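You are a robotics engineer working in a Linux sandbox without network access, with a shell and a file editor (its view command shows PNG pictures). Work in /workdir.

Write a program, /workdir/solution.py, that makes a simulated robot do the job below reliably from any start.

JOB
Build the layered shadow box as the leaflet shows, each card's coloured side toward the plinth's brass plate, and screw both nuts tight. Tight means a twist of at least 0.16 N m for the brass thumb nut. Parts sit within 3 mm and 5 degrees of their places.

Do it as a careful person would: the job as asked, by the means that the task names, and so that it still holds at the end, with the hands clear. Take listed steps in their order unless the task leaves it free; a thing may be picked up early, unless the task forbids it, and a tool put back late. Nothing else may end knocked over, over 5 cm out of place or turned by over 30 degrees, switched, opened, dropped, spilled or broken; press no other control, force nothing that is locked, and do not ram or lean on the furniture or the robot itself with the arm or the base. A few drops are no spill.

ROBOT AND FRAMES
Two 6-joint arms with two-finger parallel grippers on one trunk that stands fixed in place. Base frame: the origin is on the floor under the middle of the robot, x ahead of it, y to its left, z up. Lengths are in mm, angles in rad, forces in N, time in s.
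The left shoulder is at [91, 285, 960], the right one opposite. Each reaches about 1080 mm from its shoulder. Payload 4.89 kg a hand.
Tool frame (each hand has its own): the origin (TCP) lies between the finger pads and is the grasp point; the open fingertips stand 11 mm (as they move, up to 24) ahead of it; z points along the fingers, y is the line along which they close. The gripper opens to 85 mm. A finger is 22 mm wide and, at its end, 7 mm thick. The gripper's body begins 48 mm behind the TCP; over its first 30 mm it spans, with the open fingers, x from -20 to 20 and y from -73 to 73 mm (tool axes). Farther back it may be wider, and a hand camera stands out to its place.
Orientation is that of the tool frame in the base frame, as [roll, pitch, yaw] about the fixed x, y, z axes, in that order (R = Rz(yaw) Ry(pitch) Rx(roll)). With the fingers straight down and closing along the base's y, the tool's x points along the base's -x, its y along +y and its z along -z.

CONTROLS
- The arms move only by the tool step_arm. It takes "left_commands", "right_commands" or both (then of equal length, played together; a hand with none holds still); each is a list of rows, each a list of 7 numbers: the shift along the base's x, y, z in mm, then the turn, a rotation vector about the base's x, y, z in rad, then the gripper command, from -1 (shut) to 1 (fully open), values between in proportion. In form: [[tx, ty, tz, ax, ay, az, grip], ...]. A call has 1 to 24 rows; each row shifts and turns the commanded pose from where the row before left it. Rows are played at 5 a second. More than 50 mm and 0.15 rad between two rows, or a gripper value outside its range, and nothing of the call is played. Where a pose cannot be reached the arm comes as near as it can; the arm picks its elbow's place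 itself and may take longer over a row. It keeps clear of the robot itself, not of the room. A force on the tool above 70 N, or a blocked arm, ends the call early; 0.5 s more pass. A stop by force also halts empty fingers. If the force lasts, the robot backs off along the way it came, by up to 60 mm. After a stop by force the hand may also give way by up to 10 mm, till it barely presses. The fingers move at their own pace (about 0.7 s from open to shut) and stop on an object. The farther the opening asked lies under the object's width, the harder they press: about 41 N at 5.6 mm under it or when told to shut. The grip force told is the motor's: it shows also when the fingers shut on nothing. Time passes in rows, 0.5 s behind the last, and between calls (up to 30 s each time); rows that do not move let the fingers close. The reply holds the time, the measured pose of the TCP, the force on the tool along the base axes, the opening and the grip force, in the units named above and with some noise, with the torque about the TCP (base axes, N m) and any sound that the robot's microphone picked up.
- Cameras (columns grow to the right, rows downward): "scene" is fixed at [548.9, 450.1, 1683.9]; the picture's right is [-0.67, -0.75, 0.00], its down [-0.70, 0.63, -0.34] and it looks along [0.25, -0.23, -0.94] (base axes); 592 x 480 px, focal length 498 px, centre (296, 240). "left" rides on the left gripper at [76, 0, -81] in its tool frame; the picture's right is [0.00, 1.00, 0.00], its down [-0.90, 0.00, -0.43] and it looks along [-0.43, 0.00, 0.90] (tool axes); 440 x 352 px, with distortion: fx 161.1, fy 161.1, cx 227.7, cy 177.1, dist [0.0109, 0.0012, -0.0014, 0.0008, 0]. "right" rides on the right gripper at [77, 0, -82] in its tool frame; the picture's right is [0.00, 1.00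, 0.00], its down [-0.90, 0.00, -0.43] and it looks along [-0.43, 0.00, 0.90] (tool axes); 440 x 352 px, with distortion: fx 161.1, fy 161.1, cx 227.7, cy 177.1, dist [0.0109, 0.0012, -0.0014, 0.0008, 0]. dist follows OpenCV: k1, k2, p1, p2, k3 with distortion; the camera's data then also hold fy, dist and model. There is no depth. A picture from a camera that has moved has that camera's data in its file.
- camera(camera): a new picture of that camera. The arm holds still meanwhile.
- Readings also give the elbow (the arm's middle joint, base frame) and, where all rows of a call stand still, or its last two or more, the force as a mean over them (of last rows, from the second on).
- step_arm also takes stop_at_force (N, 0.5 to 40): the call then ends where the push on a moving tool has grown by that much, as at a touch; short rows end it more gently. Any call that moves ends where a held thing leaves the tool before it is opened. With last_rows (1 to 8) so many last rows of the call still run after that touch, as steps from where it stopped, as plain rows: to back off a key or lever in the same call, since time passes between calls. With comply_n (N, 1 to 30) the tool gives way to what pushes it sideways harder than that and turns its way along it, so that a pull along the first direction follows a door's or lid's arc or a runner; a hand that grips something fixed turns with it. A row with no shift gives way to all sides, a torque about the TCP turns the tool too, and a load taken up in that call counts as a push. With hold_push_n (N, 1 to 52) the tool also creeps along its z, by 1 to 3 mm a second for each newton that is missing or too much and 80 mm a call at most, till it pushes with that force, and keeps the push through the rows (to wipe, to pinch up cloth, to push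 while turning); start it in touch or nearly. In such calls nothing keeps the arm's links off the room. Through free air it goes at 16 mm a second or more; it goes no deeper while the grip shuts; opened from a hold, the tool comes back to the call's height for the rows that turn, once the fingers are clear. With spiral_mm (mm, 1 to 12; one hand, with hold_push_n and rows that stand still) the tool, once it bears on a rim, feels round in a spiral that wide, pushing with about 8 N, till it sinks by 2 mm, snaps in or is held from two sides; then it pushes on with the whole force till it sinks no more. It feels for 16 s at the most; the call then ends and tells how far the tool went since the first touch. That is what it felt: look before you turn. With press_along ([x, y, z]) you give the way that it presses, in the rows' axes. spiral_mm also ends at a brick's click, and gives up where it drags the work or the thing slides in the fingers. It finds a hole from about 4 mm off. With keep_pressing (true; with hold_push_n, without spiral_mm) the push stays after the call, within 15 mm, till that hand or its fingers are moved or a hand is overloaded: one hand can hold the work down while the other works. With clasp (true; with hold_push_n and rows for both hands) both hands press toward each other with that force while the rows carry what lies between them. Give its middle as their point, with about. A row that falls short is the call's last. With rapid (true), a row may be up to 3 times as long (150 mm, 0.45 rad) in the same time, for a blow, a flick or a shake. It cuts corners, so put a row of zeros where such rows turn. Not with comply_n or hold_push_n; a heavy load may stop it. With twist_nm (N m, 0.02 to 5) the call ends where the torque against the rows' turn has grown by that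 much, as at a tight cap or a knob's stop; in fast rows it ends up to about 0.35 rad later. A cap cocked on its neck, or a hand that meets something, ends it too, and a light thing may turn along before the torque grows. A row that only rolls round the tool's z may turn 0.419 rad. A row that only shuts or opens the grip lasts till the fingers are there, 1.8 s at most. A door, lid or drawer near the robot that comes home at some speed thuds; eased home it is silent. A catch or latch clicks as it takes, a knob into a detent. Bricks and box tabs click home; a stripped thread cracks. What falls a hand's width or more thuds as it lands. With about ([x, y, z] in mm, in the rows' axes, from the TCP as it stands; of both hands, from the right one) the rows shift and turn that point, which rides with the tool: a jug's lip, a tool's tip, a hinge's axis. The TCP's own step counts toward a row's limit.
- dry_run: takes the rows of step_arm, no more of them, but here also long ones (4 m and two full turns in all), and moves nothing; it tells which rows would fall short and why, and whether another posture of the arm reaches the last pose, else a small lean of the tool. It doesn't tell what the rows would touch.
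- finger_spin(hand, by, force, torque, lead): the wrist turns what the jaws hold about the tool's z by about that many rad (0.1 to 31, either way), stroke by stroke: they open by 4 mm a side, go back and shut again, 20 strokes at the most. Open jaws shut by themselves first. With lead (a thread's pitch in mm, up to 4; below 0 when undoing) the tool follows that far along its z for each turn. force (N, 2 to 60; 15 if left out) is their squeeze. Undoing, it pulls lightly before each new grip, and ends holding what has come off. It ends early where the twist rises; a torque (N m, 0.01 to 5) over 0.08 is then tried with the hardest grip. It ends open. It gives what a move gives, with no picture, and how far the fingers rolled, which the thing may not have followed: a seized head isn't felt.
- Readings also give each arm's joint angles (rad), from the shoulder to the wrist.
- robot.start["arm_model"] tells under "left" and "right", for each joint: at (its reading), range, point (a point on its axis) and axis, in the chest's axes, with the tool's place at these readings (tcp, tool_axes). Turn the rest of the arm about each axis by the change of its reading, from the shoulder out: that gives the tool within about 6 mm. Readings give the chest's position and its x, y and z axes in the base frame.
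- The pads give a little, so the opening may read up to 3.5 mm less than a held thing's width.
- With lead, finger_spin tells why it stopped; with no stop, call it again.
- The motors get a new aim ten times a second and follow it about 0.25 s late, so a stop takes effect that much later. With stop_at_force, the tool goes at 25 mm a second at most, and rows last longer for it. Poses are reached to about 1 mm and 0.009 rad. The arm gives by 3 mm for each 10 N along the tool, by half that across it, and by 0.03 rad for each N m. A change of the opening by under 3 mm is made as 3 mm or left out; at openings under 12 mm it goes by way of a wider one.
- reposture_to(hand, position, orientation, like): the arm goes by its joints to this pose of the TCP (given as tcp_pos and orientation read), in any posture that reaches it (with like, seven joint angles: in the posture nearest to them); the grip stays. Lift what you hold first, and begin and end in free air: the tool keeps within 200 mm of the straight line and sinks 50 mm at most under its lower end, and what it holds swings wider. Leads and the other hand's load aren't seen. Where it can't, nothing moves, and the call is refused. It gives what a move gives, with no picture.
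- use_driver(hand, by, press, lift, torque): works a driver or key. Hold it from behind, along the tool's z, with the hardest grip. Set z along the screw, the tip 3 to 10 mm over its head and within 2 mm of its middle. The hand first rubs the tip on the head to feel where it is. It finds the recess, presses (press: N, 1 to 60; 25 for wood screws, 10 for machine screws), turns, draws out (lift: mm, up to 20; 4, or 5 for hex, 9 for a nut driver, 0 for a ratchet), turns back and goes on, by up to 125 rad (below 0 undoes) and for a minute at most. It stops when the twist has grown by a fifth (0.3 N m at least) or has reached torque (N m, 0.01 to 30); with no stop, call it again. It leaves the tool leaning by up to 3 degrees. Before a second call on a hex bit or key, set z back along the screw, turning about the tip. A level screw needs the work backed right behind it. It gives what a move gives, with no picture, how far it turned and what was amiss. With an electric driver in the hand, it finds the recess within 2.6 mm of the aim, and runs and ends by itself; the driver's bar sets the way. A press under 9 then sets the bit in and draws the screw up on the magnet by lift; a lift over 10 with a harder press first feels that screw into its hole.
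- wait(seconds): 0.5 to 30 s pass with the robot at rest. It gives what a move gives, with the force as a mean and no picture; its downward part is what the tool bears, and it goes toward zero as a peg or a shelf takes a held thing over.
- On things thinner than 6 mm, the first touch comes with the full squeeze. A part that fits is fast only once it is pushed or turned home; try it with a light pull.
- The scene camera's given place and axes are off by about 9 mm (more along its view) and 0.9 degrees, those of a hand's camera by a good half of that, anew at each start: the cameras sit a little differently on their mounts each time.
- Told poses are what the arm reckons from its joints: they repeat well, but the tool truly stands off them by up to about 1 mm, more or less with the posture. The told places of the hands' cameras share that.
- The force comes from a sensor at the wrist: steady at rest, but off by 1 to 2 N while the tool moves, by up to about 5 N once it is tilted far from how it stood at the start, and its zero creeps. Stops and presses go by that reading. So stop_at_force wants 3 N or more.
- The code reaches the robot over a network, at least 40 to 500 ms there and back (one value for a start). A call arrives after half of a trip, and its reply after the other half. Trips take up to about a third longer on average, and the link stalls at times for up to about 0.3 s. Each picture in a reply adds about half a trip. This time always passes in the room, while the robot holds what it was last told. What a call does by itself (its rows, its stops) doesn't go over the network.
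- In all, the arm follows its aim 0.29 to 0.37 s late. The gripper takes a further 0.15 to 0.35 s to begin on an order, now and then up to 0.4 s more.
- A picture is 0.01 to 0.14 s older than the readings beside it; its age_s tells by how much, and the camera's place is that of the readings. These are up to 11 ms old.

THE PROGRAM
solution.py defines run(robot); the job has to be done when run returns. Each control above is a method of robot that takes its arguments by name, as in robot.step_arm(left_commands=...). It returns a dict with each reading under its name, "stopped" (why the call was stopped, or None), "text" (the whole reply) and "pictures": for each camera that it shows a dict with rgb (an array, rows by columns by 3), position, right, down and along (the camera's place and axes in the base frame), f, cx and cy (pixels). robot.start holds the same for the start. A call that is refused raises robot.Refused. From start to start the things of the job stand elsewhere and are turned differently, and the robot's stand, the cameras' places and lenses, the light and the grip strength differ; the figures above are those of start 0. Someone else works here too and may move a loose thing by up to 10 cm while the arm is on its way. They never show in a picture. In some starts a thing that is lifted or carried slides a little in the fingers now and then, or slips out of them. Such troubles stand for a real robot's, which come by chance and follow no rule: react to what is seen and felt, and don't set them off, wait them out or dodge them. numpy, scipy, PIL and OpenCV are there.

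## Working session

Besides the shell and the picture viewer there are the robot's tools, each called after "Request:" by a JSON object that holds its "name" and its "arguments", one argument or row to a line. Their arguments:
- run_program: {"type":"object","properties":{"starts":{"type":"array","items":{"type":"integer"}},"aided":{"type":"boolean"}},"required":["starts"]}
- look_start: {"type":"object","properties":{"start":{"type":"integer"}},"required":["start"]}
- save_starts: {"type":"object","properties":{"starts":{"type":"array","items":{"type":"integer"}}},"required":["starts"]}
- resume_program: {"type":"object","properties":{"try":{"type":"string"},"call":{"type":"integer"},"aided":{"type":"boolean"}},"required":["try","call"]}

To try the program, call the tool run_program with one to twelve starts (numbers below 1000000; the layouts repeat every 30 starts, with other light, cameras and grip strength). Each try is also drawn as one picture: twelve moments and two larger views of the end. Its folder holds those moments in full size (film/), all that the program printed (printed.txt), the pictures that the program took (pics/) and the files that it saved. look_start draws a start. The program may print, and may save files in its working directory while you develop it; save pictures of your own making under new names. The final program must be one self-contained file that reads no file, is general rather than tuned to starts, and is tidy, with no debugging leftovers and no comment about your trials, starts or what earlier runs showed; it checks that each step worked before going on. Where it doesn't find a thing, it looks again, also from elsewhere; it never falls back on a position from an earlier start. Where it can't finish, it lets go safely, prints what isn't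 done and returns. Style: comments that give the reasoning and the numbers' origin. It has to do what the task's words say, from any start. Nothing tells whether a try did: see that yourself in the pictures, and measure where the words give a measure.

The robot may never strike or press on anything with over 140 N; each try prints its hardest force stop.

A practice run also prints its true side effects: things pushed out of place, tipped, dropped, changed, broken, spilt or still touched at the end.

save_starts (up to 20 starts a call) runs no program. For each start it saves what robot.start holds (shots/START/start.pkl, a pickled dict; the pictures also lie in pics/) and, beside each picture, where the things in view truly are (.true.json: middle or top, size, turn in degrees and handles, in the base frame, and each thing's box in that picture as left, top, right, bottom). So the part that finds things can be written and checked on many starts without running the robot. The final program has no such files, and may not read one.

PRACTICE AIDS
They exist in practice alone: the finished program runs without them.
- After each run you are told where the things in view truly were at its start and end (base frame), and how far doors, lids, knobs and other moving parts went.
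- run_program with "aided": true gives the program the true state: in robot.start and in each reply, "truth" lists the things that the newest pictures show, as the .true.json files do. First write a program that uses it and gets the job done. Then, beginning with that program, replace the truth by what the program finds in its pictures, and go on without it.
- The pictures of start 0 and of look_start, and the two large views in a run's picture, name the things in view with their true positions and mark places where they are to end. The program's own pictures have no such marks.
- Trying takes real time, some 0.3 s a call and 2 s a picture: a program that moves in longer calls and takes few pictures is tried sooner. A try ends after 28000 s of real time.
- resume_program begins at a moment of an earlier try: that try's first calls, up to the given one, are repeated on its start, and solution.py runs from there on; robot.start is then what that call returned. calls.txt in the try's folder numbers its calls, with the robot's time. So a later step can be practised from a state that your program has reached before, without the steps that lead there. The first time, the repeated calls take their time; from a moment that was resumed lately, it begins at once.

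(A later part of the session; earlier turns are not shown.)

View /tmp/m0.png

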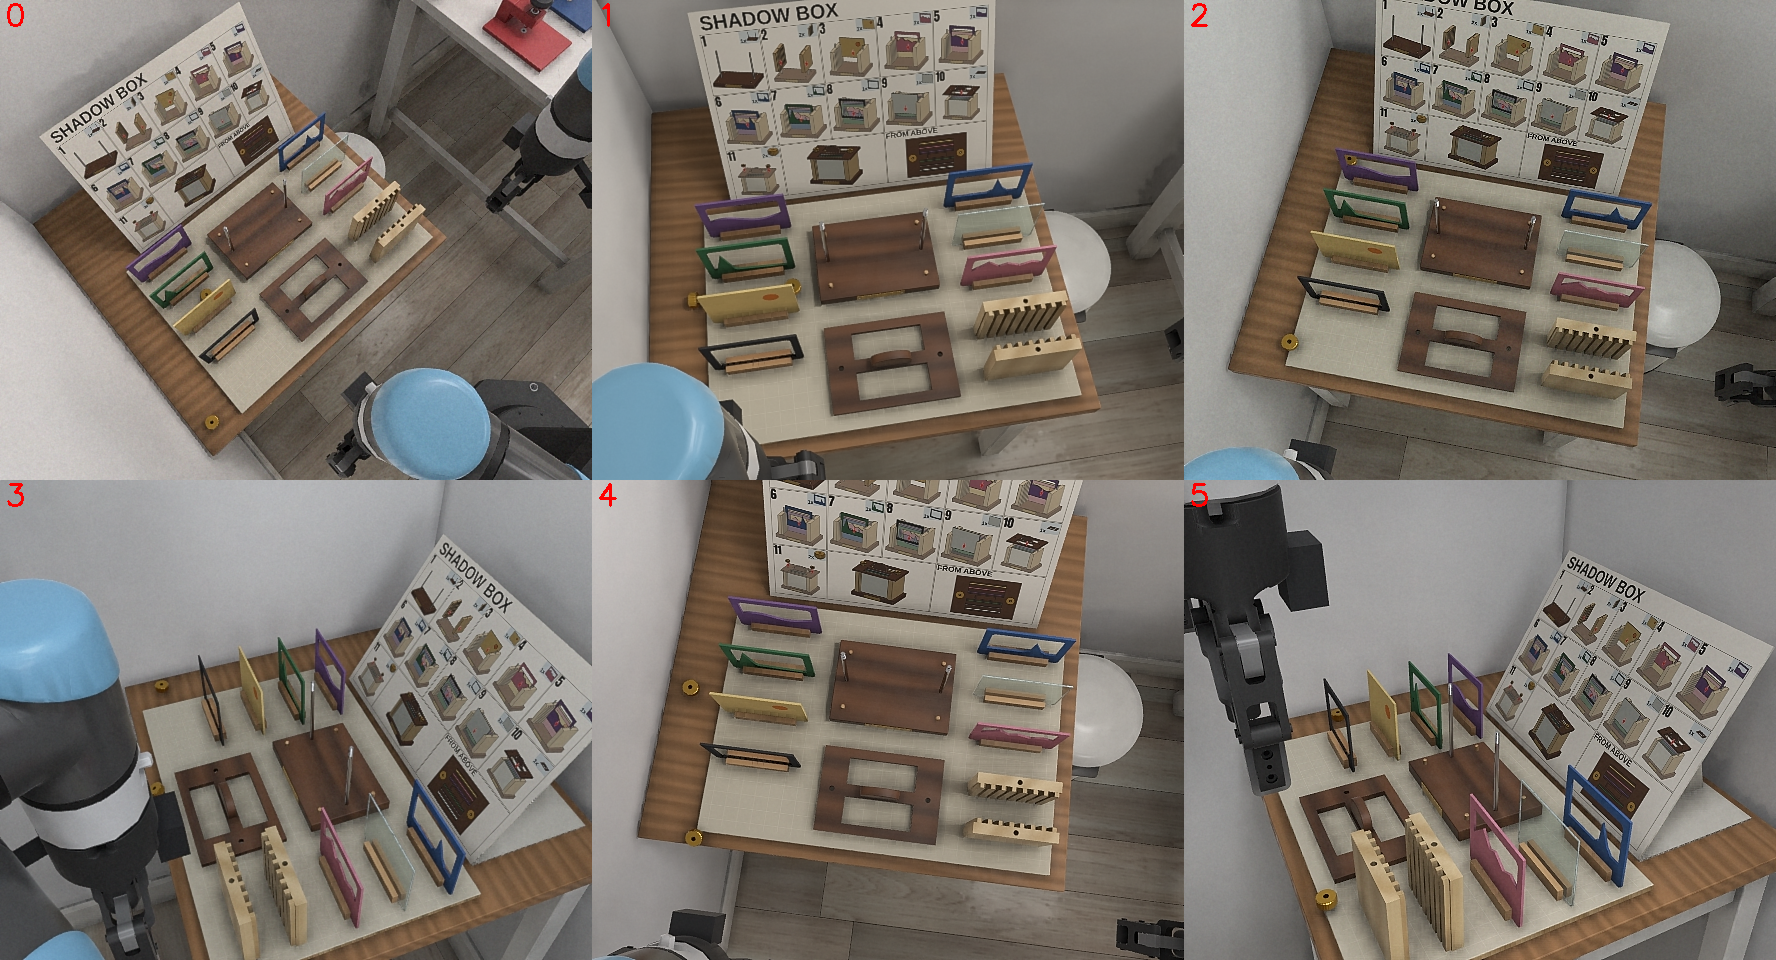

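View /tmp/m1.png

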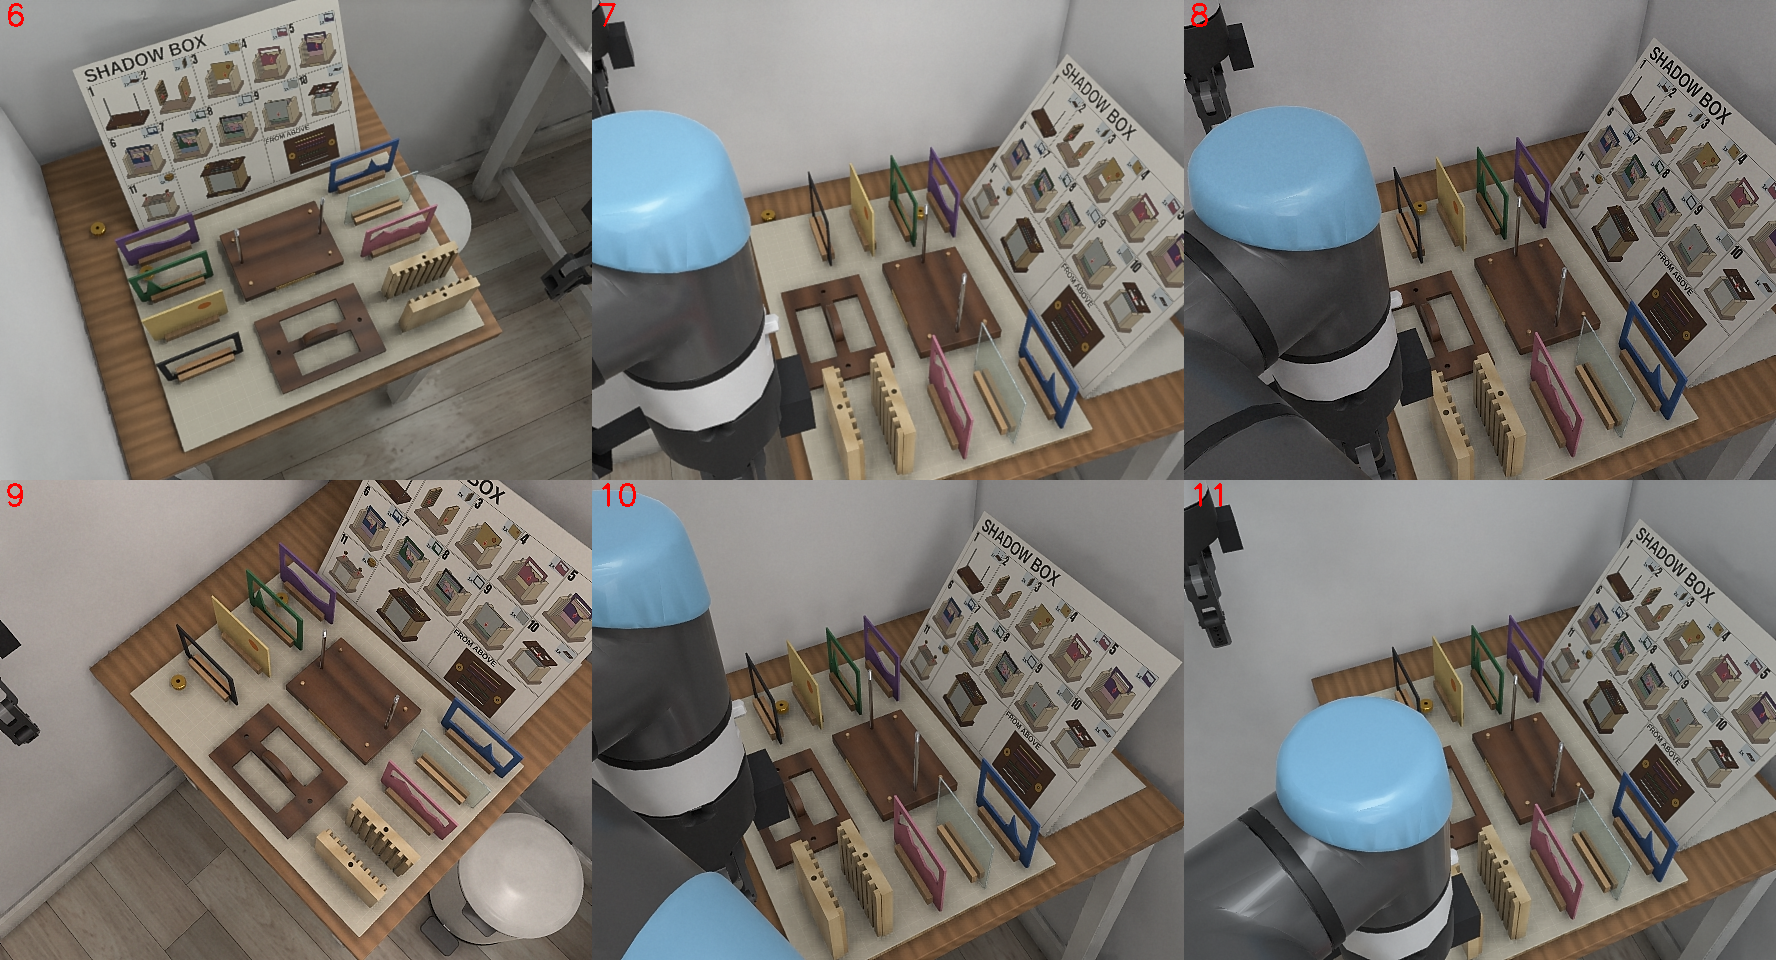

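```bash
cd /workdir; python3 -c "
import json,pickle,collections
S=collections.defaultdict(list)
for i in range(30):
    nuts=set()
    for cam in ['scene','left','right']:
      t=json.load(open(f'shots/{i}/pics/000_{cam}.true.json'))['things']
      for x in t:
        if 'nut' in x['name']: nuts.add((tuple(x['centre']),x['yaw'],x['tilt']))
        else: S[(x['name'],tuple(x['centre']),tuple(x['size']),x['yaw'],x['tilt'],tuple(k for k in x if k not in('name','centre','size','yaw','tilt','box','foot_top_z')))].append(i)
    print(i,sorted(nuts))
for k,v in S.items(): print(k,len(set(v)))
"
```

```text
0 [((635.0, 559.0, 747.0), 175.0, 0), ((822.0, 420.0, 756.0), 10.0, 0)]
1 [((825.0, 381.0, 756.0), 149.0, 0), ((828.0, 525.0, 752.0), 175.0, 90)]
2 [((643.0, 509.0, 756.0), 99.0, 0), ((960.0, 498.0, 756.0), -178.0, 0)]
3 [((600.0, 323.0, 749.0), 92.0, 27), ((655.0, 560.0, 747.0), -111.0, 0)]
4 [((601.0, 510.0, 749.0), 160.0, 22), ((818.0, 557.0, 747.0), 111.0, 0)]
5 [((615.0, 138.0, 756.0), -53.0, 0), ((747.0, 552.0, 747.0), -16.0, 0)]
6 [((902.0, 475.0, 756.0), -3.0, 0), ((1017.0, 530.0, 747.0), 109.0, 0)]
7 [((647.0, 523.0, 747.0), 152.0, 0), ((894.0, 442.0, 756.0), 12.0, 0)]
8 [((601.0, 396.0, 750.0), 165.0, 43), ((753.0, 538.0, 756.0), 154.0, 0)]
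9 [((727.0, 516.0, 756.0), 81.0, 0), ((948.0, 514.0, 756.0), 10.0, 0)]
10 [((618.0, 381.0, 756.0), -78.0, 0), ((749.0, 448.0, 756.0), -17.0, 0)]
11 [((602.0, 285.0, 749.0), 27.0, 23), ((750.0, 437.0, 756.0), -17.0, 0)]
12 [((646.0, 381.0, 756.0), 149.0, 0), ((748.0, 401.0, 756.0), 88.0, 0)]
13 [((624.0, 534.0, 756.0), -155.0, 0), ((687.0, 549.0, 756.0), 141.0, 0)]
14 [((616.0, 455.0, 756.0), 150.0, 0), ((755.0, 433.0, 756.0), -176.0, 0)]
15 [((601.0, 79.0, 749.0), 168.0, 21), ((793.0, 558.0, 747.0), 72.0, 0)]
16 [((623.0, 458.0, 756.0), -177.0, 0), ((751.0, 485.0, 756.0), -160.0, 0)]
17 [((613.0, 318.0, 756.0), 60.0, 0), ((947.0, 553.0, 747.0), 22.0, 0)]
18 [((626.0, 524.0, 752.0), 1.0, 90), ((678.0, 480.0, 756.0), -142.0, 0)]
19 [((602.0, 549.0, 751.0), -105.0, 49), ((682.0, 505.0, 756.0), 76.0, 0)]
20 [((639.0, 505.0, 756.0), 104.0, 0), ((958.0, 548.0, 747.0), 123.0, 0)]
21 [((690.0, 378.0, 756.0), -4.0, 0), ((957.0, 411.0, 756.0), 178.0, 0)]
22 [((852.0, 547.0, 747.0), -107.0, 0), ((900.0, 431.0, 756.0), -162.0, 0)]
23 [((679.0, 545.0, 747.0), 161.0, 0), ((825.0, 467.0, 756.0), -163.0, 0)]
24 [((601.0, 449.0, 749.0), 77.0, 22), ((790.0, 552.0, 747.0), 84.0, 0)]
25 [((620.0, 451.0, 756.0), 28.0, 0), ((893.0, 404.0, 756.0), -140.0, 0)]
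26 [((642.0, 393.0, 756.0), 71.0, 0), ((752.0, 443.0, 756.0), -33.0, 0)]
27 [((652.0, 556.0, 751.0), -126.0, 51), ((707.0, 458.0, 756.0), 79.0, 0)]
28 [((623.0, 500.0, 756.0), 79.0, 0), ((953.0, 309.0, 756.0), -164.0, 0)]
29 [((663.0, 372.0, 756.0), -59.0, 0), ((850.0, 546.0, 747.0), -13.0, 0)]
('weighted plinth', (855.0, 255.0, 820.0), (176.0, 124.0, 141.0), -90.0, 0, ()) 22
('grooved side wall', (719.0, 73.0, 799.0), (20.0, 112.0, 101.0), 180.0, 0, ()) 23
('grooved side wall', (659.0, 73.0, 799.0), (20.0, 112.0, 101.0), 0.0, 0, ()) 23
('yellow sky card', (790.0, 437.0, 799.0), (124.0, 3.0, 100.0), -90.0, 0, ()) 23
('pink mountain card', (795.0, 73.0, 799.0), (124.0, 3.0, 100.0), -90.0, 0, ()) 23
('purple hill card', (930.0, 437.0, 799.0), (124.0, 3.0, 100.0), -90.0, 0, ()) 23
('blue sail card', (930.0, 73.0, 799.0), (124.0, 3.0, 100.0), -90.0, 0, ()) 23
('green tree card', (860.0, 437.0, 799.0), (124.0, 3.0, 100.0), -90.0, 0, ()) 23
('black grass card', (720.0, 437.0, 799.0), (124.0, 3.0, 100.0), -90.0, 0, ()) 23
('clear pane', (862.0, 73.0, 799.0), (124.0, 3.0, 100.0), -90.0, 0, ()) 23
('crested roof', (694.0, 255.0, 768.0), (176.0, 124.0, 38.0), -90.0, 0, ()) 23
('cream project board', (790.0, 255.0, 754.0), (510.0, 360.0, 29.0), -90.0, 0, ()) 4
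('weighted plinth', (855.0, 305.0, 820.0), (176.0, 124.0, 141.0), -90.0, 0, ()) 2
('grooved side wall', (719.0, 123.0, 799.0), (20.0, 112.0, 101.0), 180.0, 0, ()) 3
('grooved side wall', (659.0, 123.0, 799.0), (20.0, 112.0, 101.0), 0.0, 0, ()) 3
('yellow sky card', (790.0, 487.0, 799.0), (124.0, 3.0, 100.0), -90.0, 0, ()) 3
('pink mountain card', (795.0, 123.0, 799.0), (124.0, 3.0, 100.0), -90.0, 0, ()) 3
('purple hill card', (930.0, 487.0, 799.0), (124.0, 3.0, 100.0), -90.0, 0, ()) 3
('blue sail card', (930.0, 123.0, 799.0), (124.0, 3.0, 100.0), -90.0, 0, ()) 3
('green tree card', (860.0, 487.0, 799.0), (124.0, 3.0, 100.0), -90.0, 0, ()) 3
('black grass card', (720.0, 487.0, 799.0), (124.0, 3.0, 100.0), -90.0, 0, ()) 3
('clear pane', (862.0, 123.0, 799.0), (124.0, 3.0, 100.0), -90.0, 0, ()) 3
('crested roof', (694.0, 305.0, 768.0), (176.0, 124.0, 38.0), -90.0, 0, ()) 3
('cream project board', (790.0, 305.0, 754.0), (510.0, 360.0, 29.0), -90.0, 0, ()) 1
('weighted plinth', (905.0, 305.0, 820.0), (176.0, 124.0, 141.0), -90.0, 0, ()) 2
('grooved side wall', (769.0, 123.0, 799.0), (20.0, 112.0, 101.0), 180.0, 0, ()) 2
('grooved side wall', (709.0, 123.0, 799.0), (20.0, 112.0, 101.0), 0.0, 0, ()) 2
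('yellow sky card', (840.0, 487.0, 799.0), (124.0, 3.0, 100.0), -90.0, 0, ()) 2
('pink mountain card', (845.0, 123.0, 799.0), (124.0, 3.0, 100.0), -90.0, 0, ()) 2
('purple hill card', (980.0, 487.0, 799.0), (124.0, 3.0, 100.0), -90.0, 0, ()) 2
('blue sail card', (980.0, 123.0, 799.0), (124.0, 3.0, 100.0), -90.0, 0, ()) 2
('green tree card', (910.0, 487.0, 799.0), (124.0, 3.0, 100.0), -90.0, 0, ()) 2
('black grass card', (770.0, 487.0, 799.0), (124.0, 3.0, 100.0), -90.0, 0, ()) 2
('clear pane', (912.0, 123.0, 799.0), (124.0, 3.0, 100.0), -90.0, 0, ()) 2
('crested roof', (744.0, 305.0, 768.0), (176.0, 124.0, 38.0), -90.0, 0, ()) 2
('weighted plinth', (838.0, 320.0, 820.0), (176.0, 124.0, 141.0), 86.0, 0, ()) 1
('weighted plinth', (853.0, 259.0, 820.0), (176.0, 124.0, 141.0), -90.0, 0, ()) 1
('grooved side wall', (717.0, 77.0, 799.0), (20.0, 112.0, 101.0), -180.0, 0, ()) 1
('grooved side wall', (657.0, 77.0, 799.0), (20.0, 112.0, 101.0), 0.0, 0, ()) 1
('yellow sky card', (788.0, 441.0, 799.0), (124.0, 3.0, 100.0), -90.0, 0, ()) 1
('pink mountain card', (793.0, 77.0, 799.0), (124.0, 3.0, 100.0), -90.0, 0, ()) 1
('purple hill card', (928.0, 442.0, 799.0), (124.0, 3.0, 100.0), -90.0, 0, ()) 1
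('blue sail card', (928.0, 78.0, 799.0), (124.0, 3.0, 100.0), -90.0, 0, ()) 1
('green tree card', (858.0, 441.0, 799.0), (124.0, 3.0, 100.0), -90.0, 0, ()) 1
('black grass card', (718.0, 441.0, 799.0), (124.0, 3.0, 100.0), -90.0, 0, ()) 1
('clear pane', (860.0, 77.0, 799.0), (124.0, 3.0, 100.0), -90.0, 0, ()) 1
('crested roof', (685.0, 214.0, 768.0), (176.0, 124.0, 38.0), -176.0, 0, ()) 1
('cream project board', (788.0, 259.0, 754.0), (510.0, 360.0, 29.0), -90.0, 0, ()) 1
('weighted plinth', (870.0, 242.0, 820.0), (176.0, 124.0, 141.0), -176.0, 0, ()) 1
('weighted plinth', (855.0, 355.0, 820.0), (176.0, 124.0, 141.0), -90.0, 0, ()) 1
('grooved side wall', (719.0, 173.0, 799.0), (20.0, 112.0, 101.0), 180.0, 0, ()) 1
('grooved side wall', (659.0, 173.0, 799.0), (20.0, 112.0, 101.0), 0.0, 0, ()) 1
('yellow sky card', (790.0, 537.0, 799.0), (124.0, 3.0, 100.0), -90.0, 0, ()) 1
('pink mountain card', (795.0, 173.0, 799.0), (124.0, 3.0, 100.0), -90.0, 0, ()) 1
('purple hill card', (930.0, 537.0, 799.0), (124.0, 3.0, 100.0), -90.0, 0, ()) 1
('blue sail card', (930.0, 173.0, 799.0), (124.0, 3.0, 100.0), -90.0, 0, ()) 1
('green tree card', (860.0, 537.0, 799.0), (124.0, 3.0, 100.0), -90.0, 0, ()) 1
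('black grass card', (720.0, 537.0, 799.0), (124.0, 3.0, 100.0), -90.0, 0, ()) 1
('clear pane', (862.0, 173.0, 799.0), (124.0, 3.0, 100.0), -90.0, 0, ()) 1
('crested roof', (694.0, 355.0, 768.0), (176.0, 124.0, 38.0), -90.0, 0, ()) 1
('cream project board', (840.0, 305.0, 754.0), (510.0, 360.0, 29.0), -90.0, 0, ()) 1
```

Request:
{"name": "look_start", "arguments": {
  "start": 1
}}

```text
t: 0.0
left_tcp_pos: [516.4, 415.5, 1042.9]
left_orientation: [3.141, 0.0, 3.142]
left_ft_force: [0.0, 0.0, 0.0]
left_wrist_torque: [0.0, 0.0, 0.0]
left_opening: 85.2
left_finger_force: 0.1
left_joint angles: [-0.288, -0.101, 0.0, 1.925, 1.822, 1.571, -0.288]
left_elbow: [21.0, 401.0, 1382.8]
right_tcp_pos: [589.6, -66.1, 1018.2]
right_orientation: [3.141, 0.0, 3.141]
right_ft_force: [0.0, 0.0, 0.0]
right_wrist_torque: [0.0, 0.0, 0.0]
right_opening: 85.2
right_finger_force: 0.0
right_joint angles: [0.377, 0.346, 0.0, 1.484, 1.829, 1.571, 0.377]
right_elbow: [190.9, -361.1, 1359.9]
chest position: [0.0, 0.0, 959.9]
chest axes: [[1.0, -0.0002, 0.0], [0.0002, 1.0, 0.0], [0.0, 0.0, 1.0]]
pictures: runs/003_start1/pics/000_scene.png, runs/003_start1/pics/000_right.png, runs/003_start1/pics/000_left.png
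```

View /tmp/m4.png

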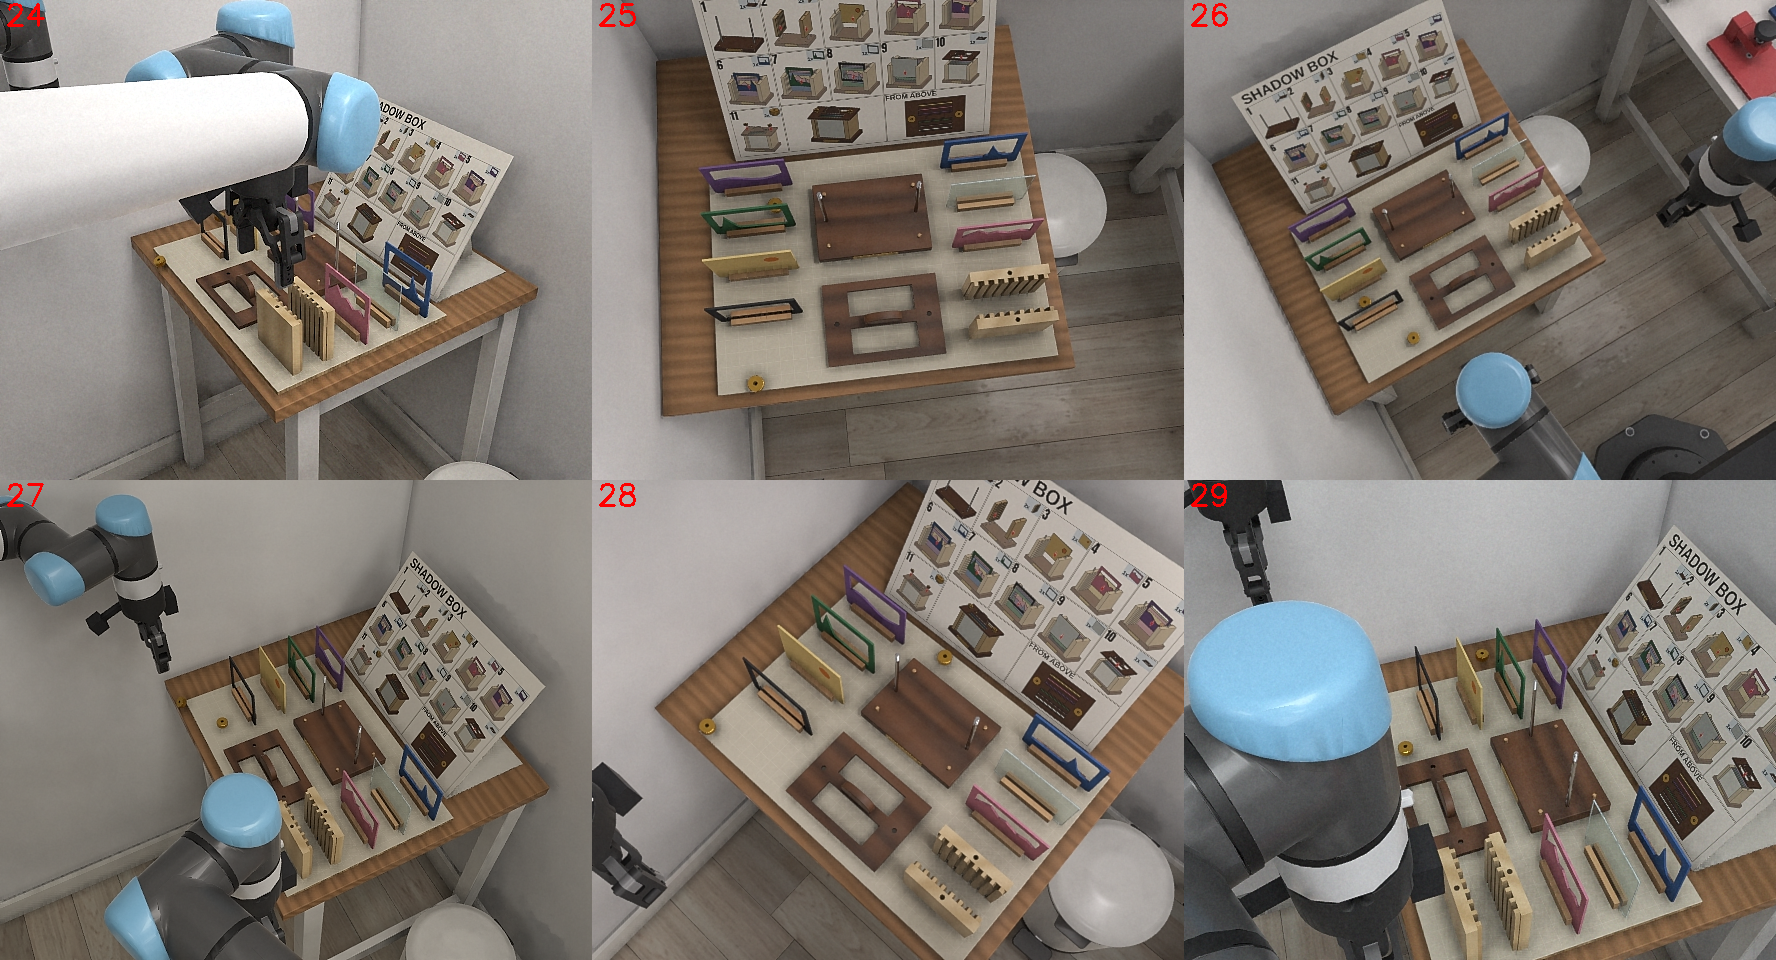

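View /tmp/m2.png

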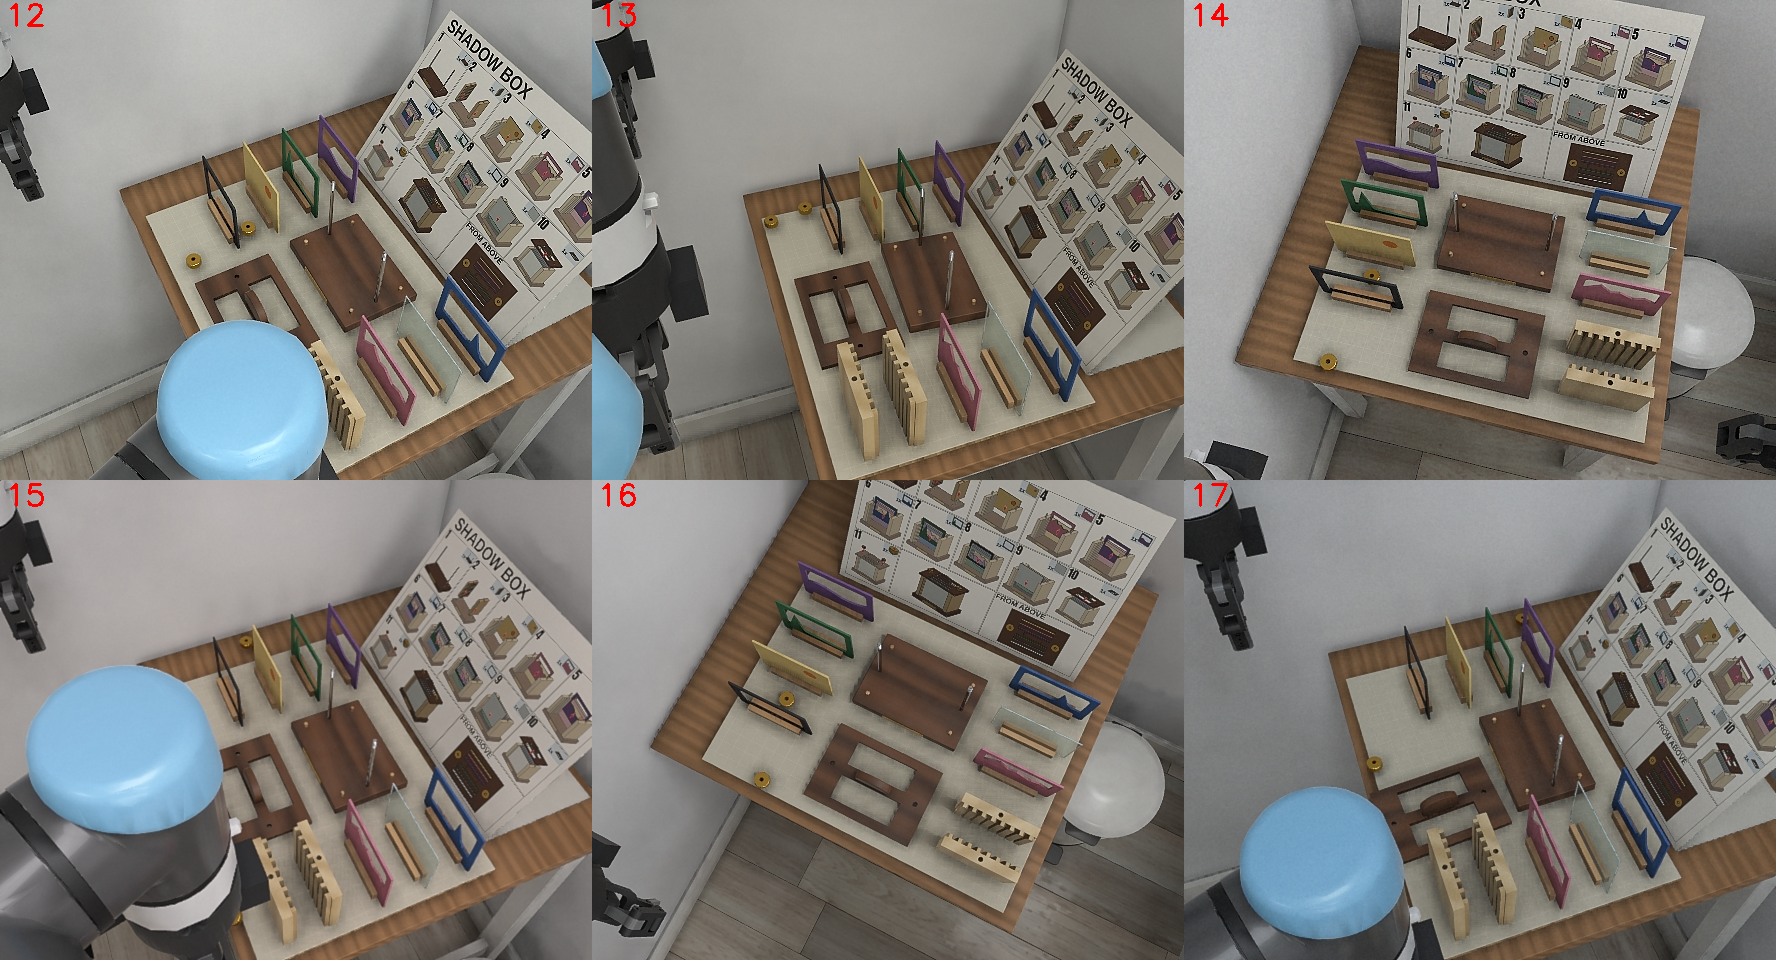

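View /tmp/m3.png

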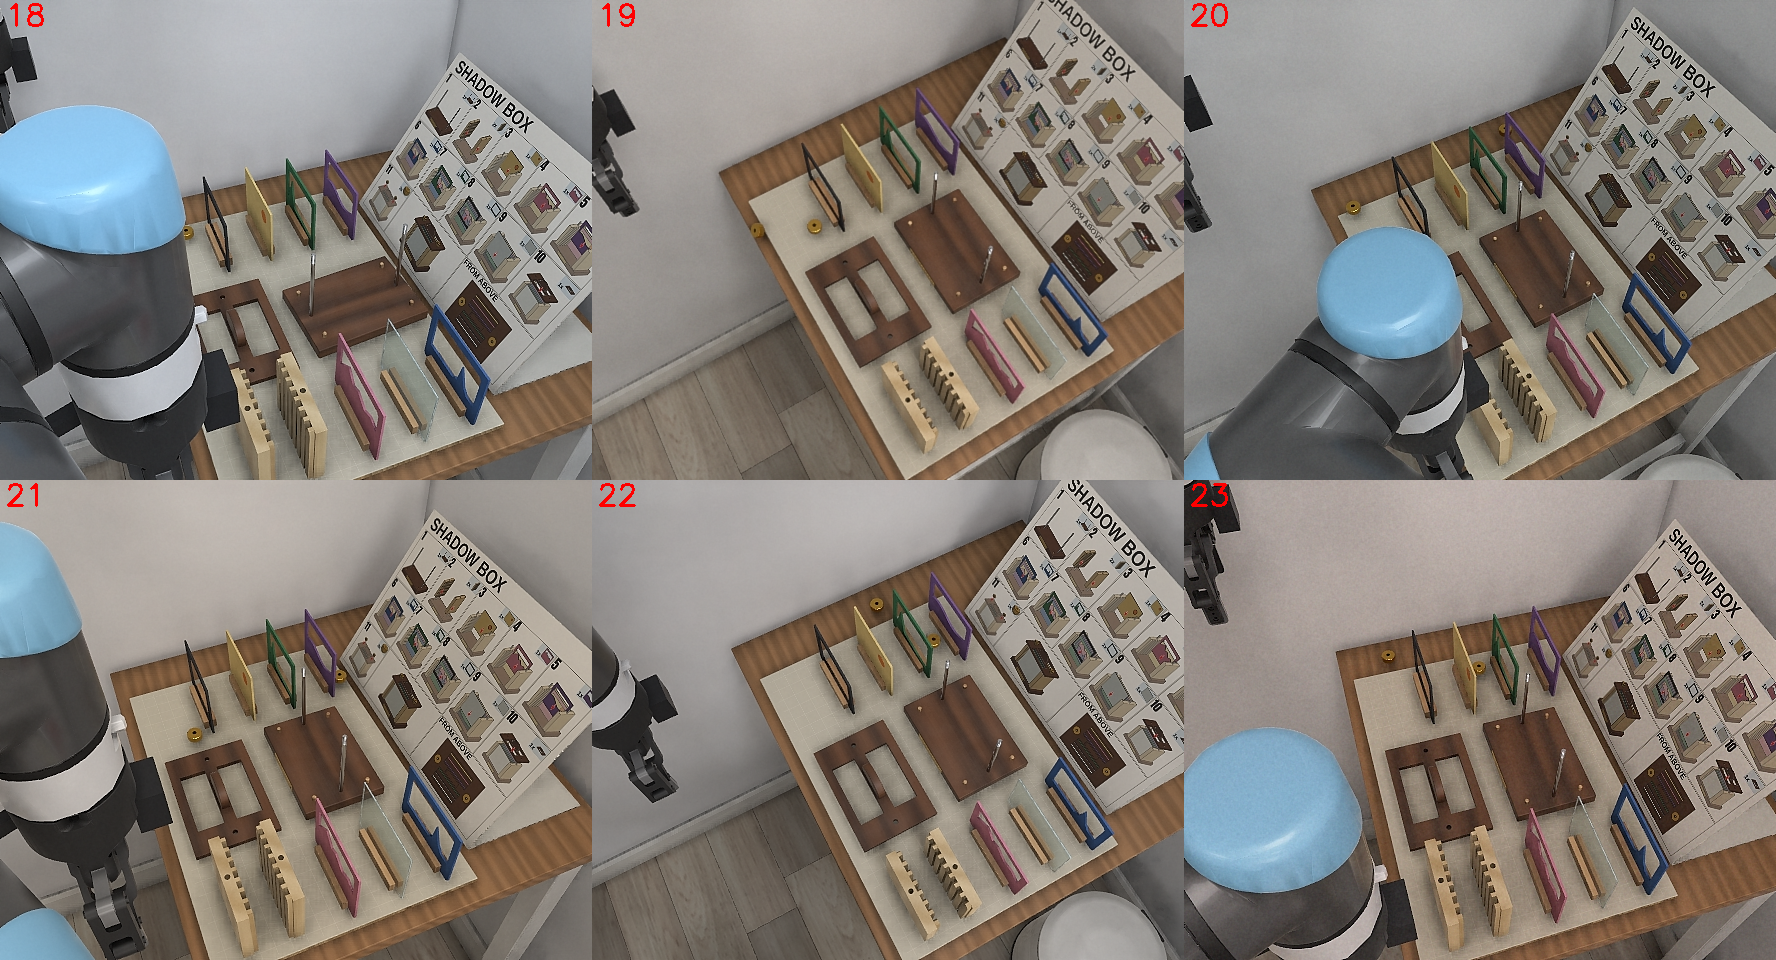

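View /workdir/runs/003_start1/pics/000_scene.png

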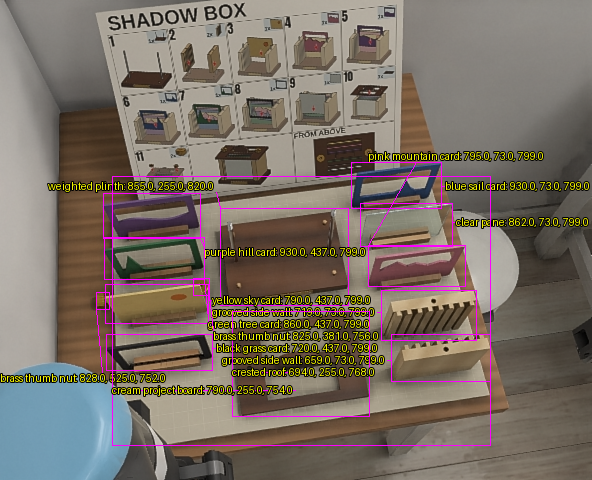

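```bash
cd /workdir; python3 -c "
import json,pickle,collections
for i in range(30):
    o={}
    for cam in ['scene','left','right']:
      t=json.load(open(f'shots/{i}/pics/000_{cam}.true.json'))['things']
      for x in t:
        if x['name'] in('weighted plinth','crested roof','black grass card'): o[x['name'][:5]]=(x['centre'],x['yaw'])
    print(i,o)
"
```

```text
0 {'weigh': ([855.0, 255.0, 820.0], -90.0), 'black': ([720.0, 437.0, 799.0], -90.0), 'crest': ([694.0, 255.0, 768.0], -90.0)}
1 {'weigh': ([855.0, 255.0, 820.0], -90.0), 'black': ([720.0, 437.0, 799.0], -90.0), 'crest': ([694.0, 255.0, 768.0], -90.0)}
2 {'weigh': ([855.0, 255.0, 820.0], -90.0), 'black': ([720.0, 437.0, 799.0], -90.0), 'crest': ([694.0, 255.0, 768.0], -90.0)}
3 {'weigh': ([855.0, 255.0, 820.0], -90.0), 'black': ([720.0, 437.0, 799.0], -90.0), 'crest': ([694.0, 255.0, 768.0], -90.0)}
4 {'weigh': ([855.0, 255.0, 820.0], -90.0), 'black': ([720.0, 437.0, 799.0], -90.0), 'crest': ([694.0, 255.0, 768.0], -90.0)}
5 {'weigh': ([855.0, 255.0, 820.0], -90.0), 'black': ([720.0, 437.0, 799.0], -90.0), 'crest': ([694.0, 255.0, 768.0], -90.0)}
6 {'weigh': ([855.0, 255.0, 820.0], -90.0), 'black': ([720.0, 437.0, 799.0], -90.0), 'crest': ([694.0, 255.0, 768.0], -90.0)}
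7 {'weigh': ([855.0, 255.0, 820.0], -90.0), 'black': ([720.0, 437.0, 799.0], -90.0), 'crest': ([694.0, 255.0, 768.0], -90.0)}
8 {'weigh': ([855.0, 305.0, 820.0], -90.0), 'black': ([720.0, 487.0, 799.0], -90.0), 'crest': ([694.0, 305.0, 768.0], -90.0)}
9 {'weigh': ([905.0, 305.0, 820.0], -90.0), 'black': ([770.0, 487.0, 799.0], -90.0), 'crest': ([744.0, 305.0, 768.0], -90.0)}
10 {'weigh': ([855.0, 255.0, 820.0], -90.0), 'black': ([720.0, 437.0, 799.0], -90.0), 'crest': ([694.0, 255.0, 768.0], -90.0)}
11 {'weigh': ([855.0, 255.0, 820.0], -90.0), 'black': ([720.0, 437.0, 799.0], -90.0), 'crest': ([694.0, 255.0, 768.0], -90.0)}
12 {'weigh': ([855.0, 255.0, 820.0], -90.0), 'black': ([720.0, 437.0, 799.0], -90.0), 'crest': ([694.0, 255.0, 768.0], -90.0)}
13 {'weigh': ([838.0, 320.0, 820.0], 86.0), 'black': ([720.0, 487.0, 799.0], -90.0), 'crest': ([694.0, 305.0, 768.0], -90.0)}
14 {'weigh': ([855.0, 255.0, 820.0], -90.0), 'black': ([720.0, 437.0, 799.0], -90.0), 'crest': ([694.0, 255.0, 768.0], -90.0)}
15 {'weigh': ([855.0, 255.0, 820.0], -90.0), 'black': ([720.0, 437.0, 799.0], -90.0), 'crest': ([694.0, 255.0, 768.0], -90.0)}
16 {'weigh': ([855.0, 305.0, 820.0], -90.0), 'black': ([720.0, 487.0, 799.0], -90.0), 'crest': ([694.0, 305.0, 768.0], -90.0)}
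17 {'weigh': ([853.0, 259.0, 820.0], -90.0), 'black': ([718.0, 441.0, 799.0], -90.0), 'crest': ([685.0, 214.0, 768.0], -176.0)}
18 {'weigh': ([870.0, 242.0, 820.0], -176.0), 'black': ([720.0, 437.0, 799.0], -90.0), 'crest': ([694.0, 255.0, 768.0], -90.0)}
19 {'weigh': ([855.0, 355.0, 820.0], -90.0), 'black': ([720.0, 537.0, 799.0], -90.0), 'crest': ([694.0, 355.0, 768.0], -90.0)}
20 {'weigh': ([855.0, 255.0, 820.0], -90.0), 'black': ([720.0, 437.0, 799.0], -90.0), 'crest': ([694.0, 255.0, 768.0], -90.0)}
21 {'weigh': ([855.0, 255.0, 820.0], -90.0), 'black': ([720.0, 437.0, 799.0], -90.0), 'crest': ([694.0, 255.0, 768.0], -90.0)}
22 {'weigh': ([855.0, 255.0, 820.0], -90.0), 'black': ([720.0, 437.0, 799.0], -90.0), 'crest': ([694.0, 255.0, 768.0], -90.0)}
23 {'weigh': ([855.0, 255.0, 820.0], -90.0), 'black': ([720.0, 437.0, 799.0], -90.0), 'crest': ([694.0, 255.0, 768.0], -90.0)}
24 {'weigh': ([855.0, 255.0, 820.0], -90.0), 'black': ([720.0, 437.0, 799.0], -90.0), 'crest': ([694.0, 255.0, 768.0], -90.0)}
25 {'weigh': ([855.0, 255.0, 820.0], -90.0), 'black': ([720.0, 437.0, 799.0], -90.0), 'crest': ([694.0, 255.0, 768.0], -90.0)}
26 {'weigh': ([855.0, 255.0, 820.0], -90.0), 'black': ([720.0, 437.0, 799.0], -90.0), 'crest': ([694.0, 255.0, 768.0], -90.0)}
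27 {'weigh': ([905.0, 305.0, 820.0], -90.0), 'black': ([770.0, 487.0, 799.0], -90.0), 'crest': ([744.0, 305.0, 768.0], -90.0)}
28 {'weigh': ([855.0, 255.0, 820.0], -90.0), 'black': ([720.0, 437.0, 799.0], -90.0), 'crest': ([694.0, 255.0, 768.0], -90.0)}
29 {'weigh': ([855.0, 255.0, 820.0], -90.0), 'black': ([720.0, 437.0, 799.0], -90.0), 'crest': ([694.0, 255.0, 768.0], -90.0)}
```

```bash
mkdir -p /workdir/dev; cd /workdir; cat > dev/geo.py <<'E'
import numpy as np, json, pickle, cv2
def cam(path):
    c=json.load(open(path.replace('.png','.json')))
    return c
def ray(c,u,v):
    d=np.array(c['right'])*(u-c['cx'])/c['f']+np.array(c['down'])*(v-c['cy'])/c['f']+np.array(c['along'])
    return np.array(c['position']),d/np.linalg.norm(d)
def onz(c,u,v,z):
    o,d=ray(c,u,v); return o+d*(z-o[2])/d[2]
def tri(obs):
    A=np.zeros((3,3));b=np.zeros(3)
    for c,u,v in obs:
        o,d=ray(c,u,v);M=np.eye(3)-np.outer(d,d);A+=M;b+=M@o
    return np.linalg.solve(A,b)
E
python3 -c "
import sys; sys.path.insert(0,'dev')
from geo import *
np.set_printoptions(precision=0,suppress=True)
C=lambda i:cam(f'shots/{i}/pics/000_scene.png')
print('leaflet TL',tri([(C(0),40,136.7),(C(6),73,70),(C(5),1567-1184,550-480),(C(10),984-592,512-480),(C(26),1232-1184,97)]))
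print('leaflet TR',tri([(C(0),239.3,2.3),(C(5),1773-1184,647-480),(C(10),1182-592,662-480),(C(24),514,154)]))
print('leaflet BL',onz(C(0),141.7,253.3,741),onz(C(6),137,225,741),onz(C(5),1486-1184,713-480,741))
print('leaflet BR',onz(C(0),294.3,133.3,741),onz(C(6),359,152,741),onz(C(5),1640-1184,860-480,741))
print('table',onz(C(0),33,223,740),onz(C(0),213,456,740),onz(C(0),446,237,740),onz(C(2),1333-1184,48,740),onz(C(2),1227-1184,370,740),onz(C(2),1637-1184,445,740),onz(C(2),1665-1184,104,740))
"

```

```text
leaflet TL [1128.  463. 1007.]
leaflet TR [1139.   57. 1001.]
leaflet BL [985. 473. 741.] [985. 481. 741.] [970. 466. 741.]
leaflet BR [988.  63. 741.] [970.  61. 741.] [978.  45. 741.]
table [1187.  600.  740.] [600. 599. 740.] [605.  -6. 740.] [1191.  619.  740.] [583. 629. 740.] [579.   3. 740.] [1173.    2.  740.]
```

```bash
cd /workdir; cat > dev/exlib.py <<'E'
import numpy as np, cv2, pickle, time
from scipy.spatial.transform import Rotation as Rot
DOWN=np.diag([-1.,1,-1])
def rx(a): return Rot.from_euler('x',a,degrees=True).as_matrix()
def ry(a): return Rot.from_euler('y',a,degrees=True).as_matrix()
def rz(a): return Rot.from_euler('z',a,degrees=True).as_matrix()
class Arm:
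    def __init__(s,robot,hand):
        s.r=robot;s.h=hand;s.last=robot.start;s.grip=1.0;s.n=0
    @property
    def p(s): return np.array(s.last[s.h+'_tcp_pos'])
    @property
    def R(s): return Rot.from_euler('xyz',s.last[s.h+'_orientation']).as_matrix()
    def rows(s,rows,**k):
        s.last=s.r.step_arm(**{s.h+'_commands':rows},**k);return s.last
    def go(s,p=None,R=None,grip=None,step=35,turn=0.12,hold=1,**k):
        if grip is not None: s.grip=grip
        d=np.zeros(3) if p is None else np.array(p,float)-s.p
        w=np.zeros(3) if R is None else Rot.from_matrix(R@s.R.T).as_rotvec()
        n=max(1,int(np.ceil(max(np.linalg.norm(d)/step,np.linalg.norm(w)/turn))))
        rows=[[*map(float,d/n),*map(float,w/n),s.grip]]*n+[[0,0,0,0,0,0,s.grip]]*hold
        while rows:
            s.rows(rows[:24],**k);rows=rows[24:]
            if s.last['stopped']: print('STOP',s.last['stopped']);break
        return s.last
    def shot(s,name,cam=None):
        r=s.r.camera(camera=cam or s.h)
        pickle.dump(r,open(f'{name}.pkl','wb'))
        return r
E
cat > dev/ex1.py <<'E'
def run(robot):
    np.set_printoptions(precision=2,suppress=True)
    L=Arm(robot,'left')
    t0=time.time()
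    r=L.go([650,300,1040]); print(r['text'],list(r['pictures']),time.time()-t0)
    views=[([860,360,1010],ry(-35)@DOWN),([1000,380,1000],ry(-35)@DOWN),([1000,255,1000],ry(-35)@DOWN),([1000,150,1000],ry(-35)@DOWN),
      ([970,150,900],ry(-35)@DOWN),([970,255,900],ry(-35)@DOWN),([970,360,900],ry(-35)@DOWN),([850,255,940],DOWN),([780,255,900],DOWN),([760,255,830],DOWN),([700,255,900],DOWN),([690,73,900],DOWN),([690,73,870],DOWN),([620,73,870],DOWN),([720,255,950],DOWN),([720,437,900],DOWN),([820,437,900],DOWN)]
    for i,(p,R) in enumerate(views):
        r=L.go(p,R); print(i,p,L.p,np.degrees(Rot.from_matrix(L.R@R.T).as_rotvec()),r['t'],r['left_ft_force'],r['left_joint angles'],time.time()-t0)
        r=L.shot(f'v{i}')
    print(r['text'],r.keys())
E
cat dev/exlib.py dev/ex1.py > solution.py
```

```text
(no output)
```

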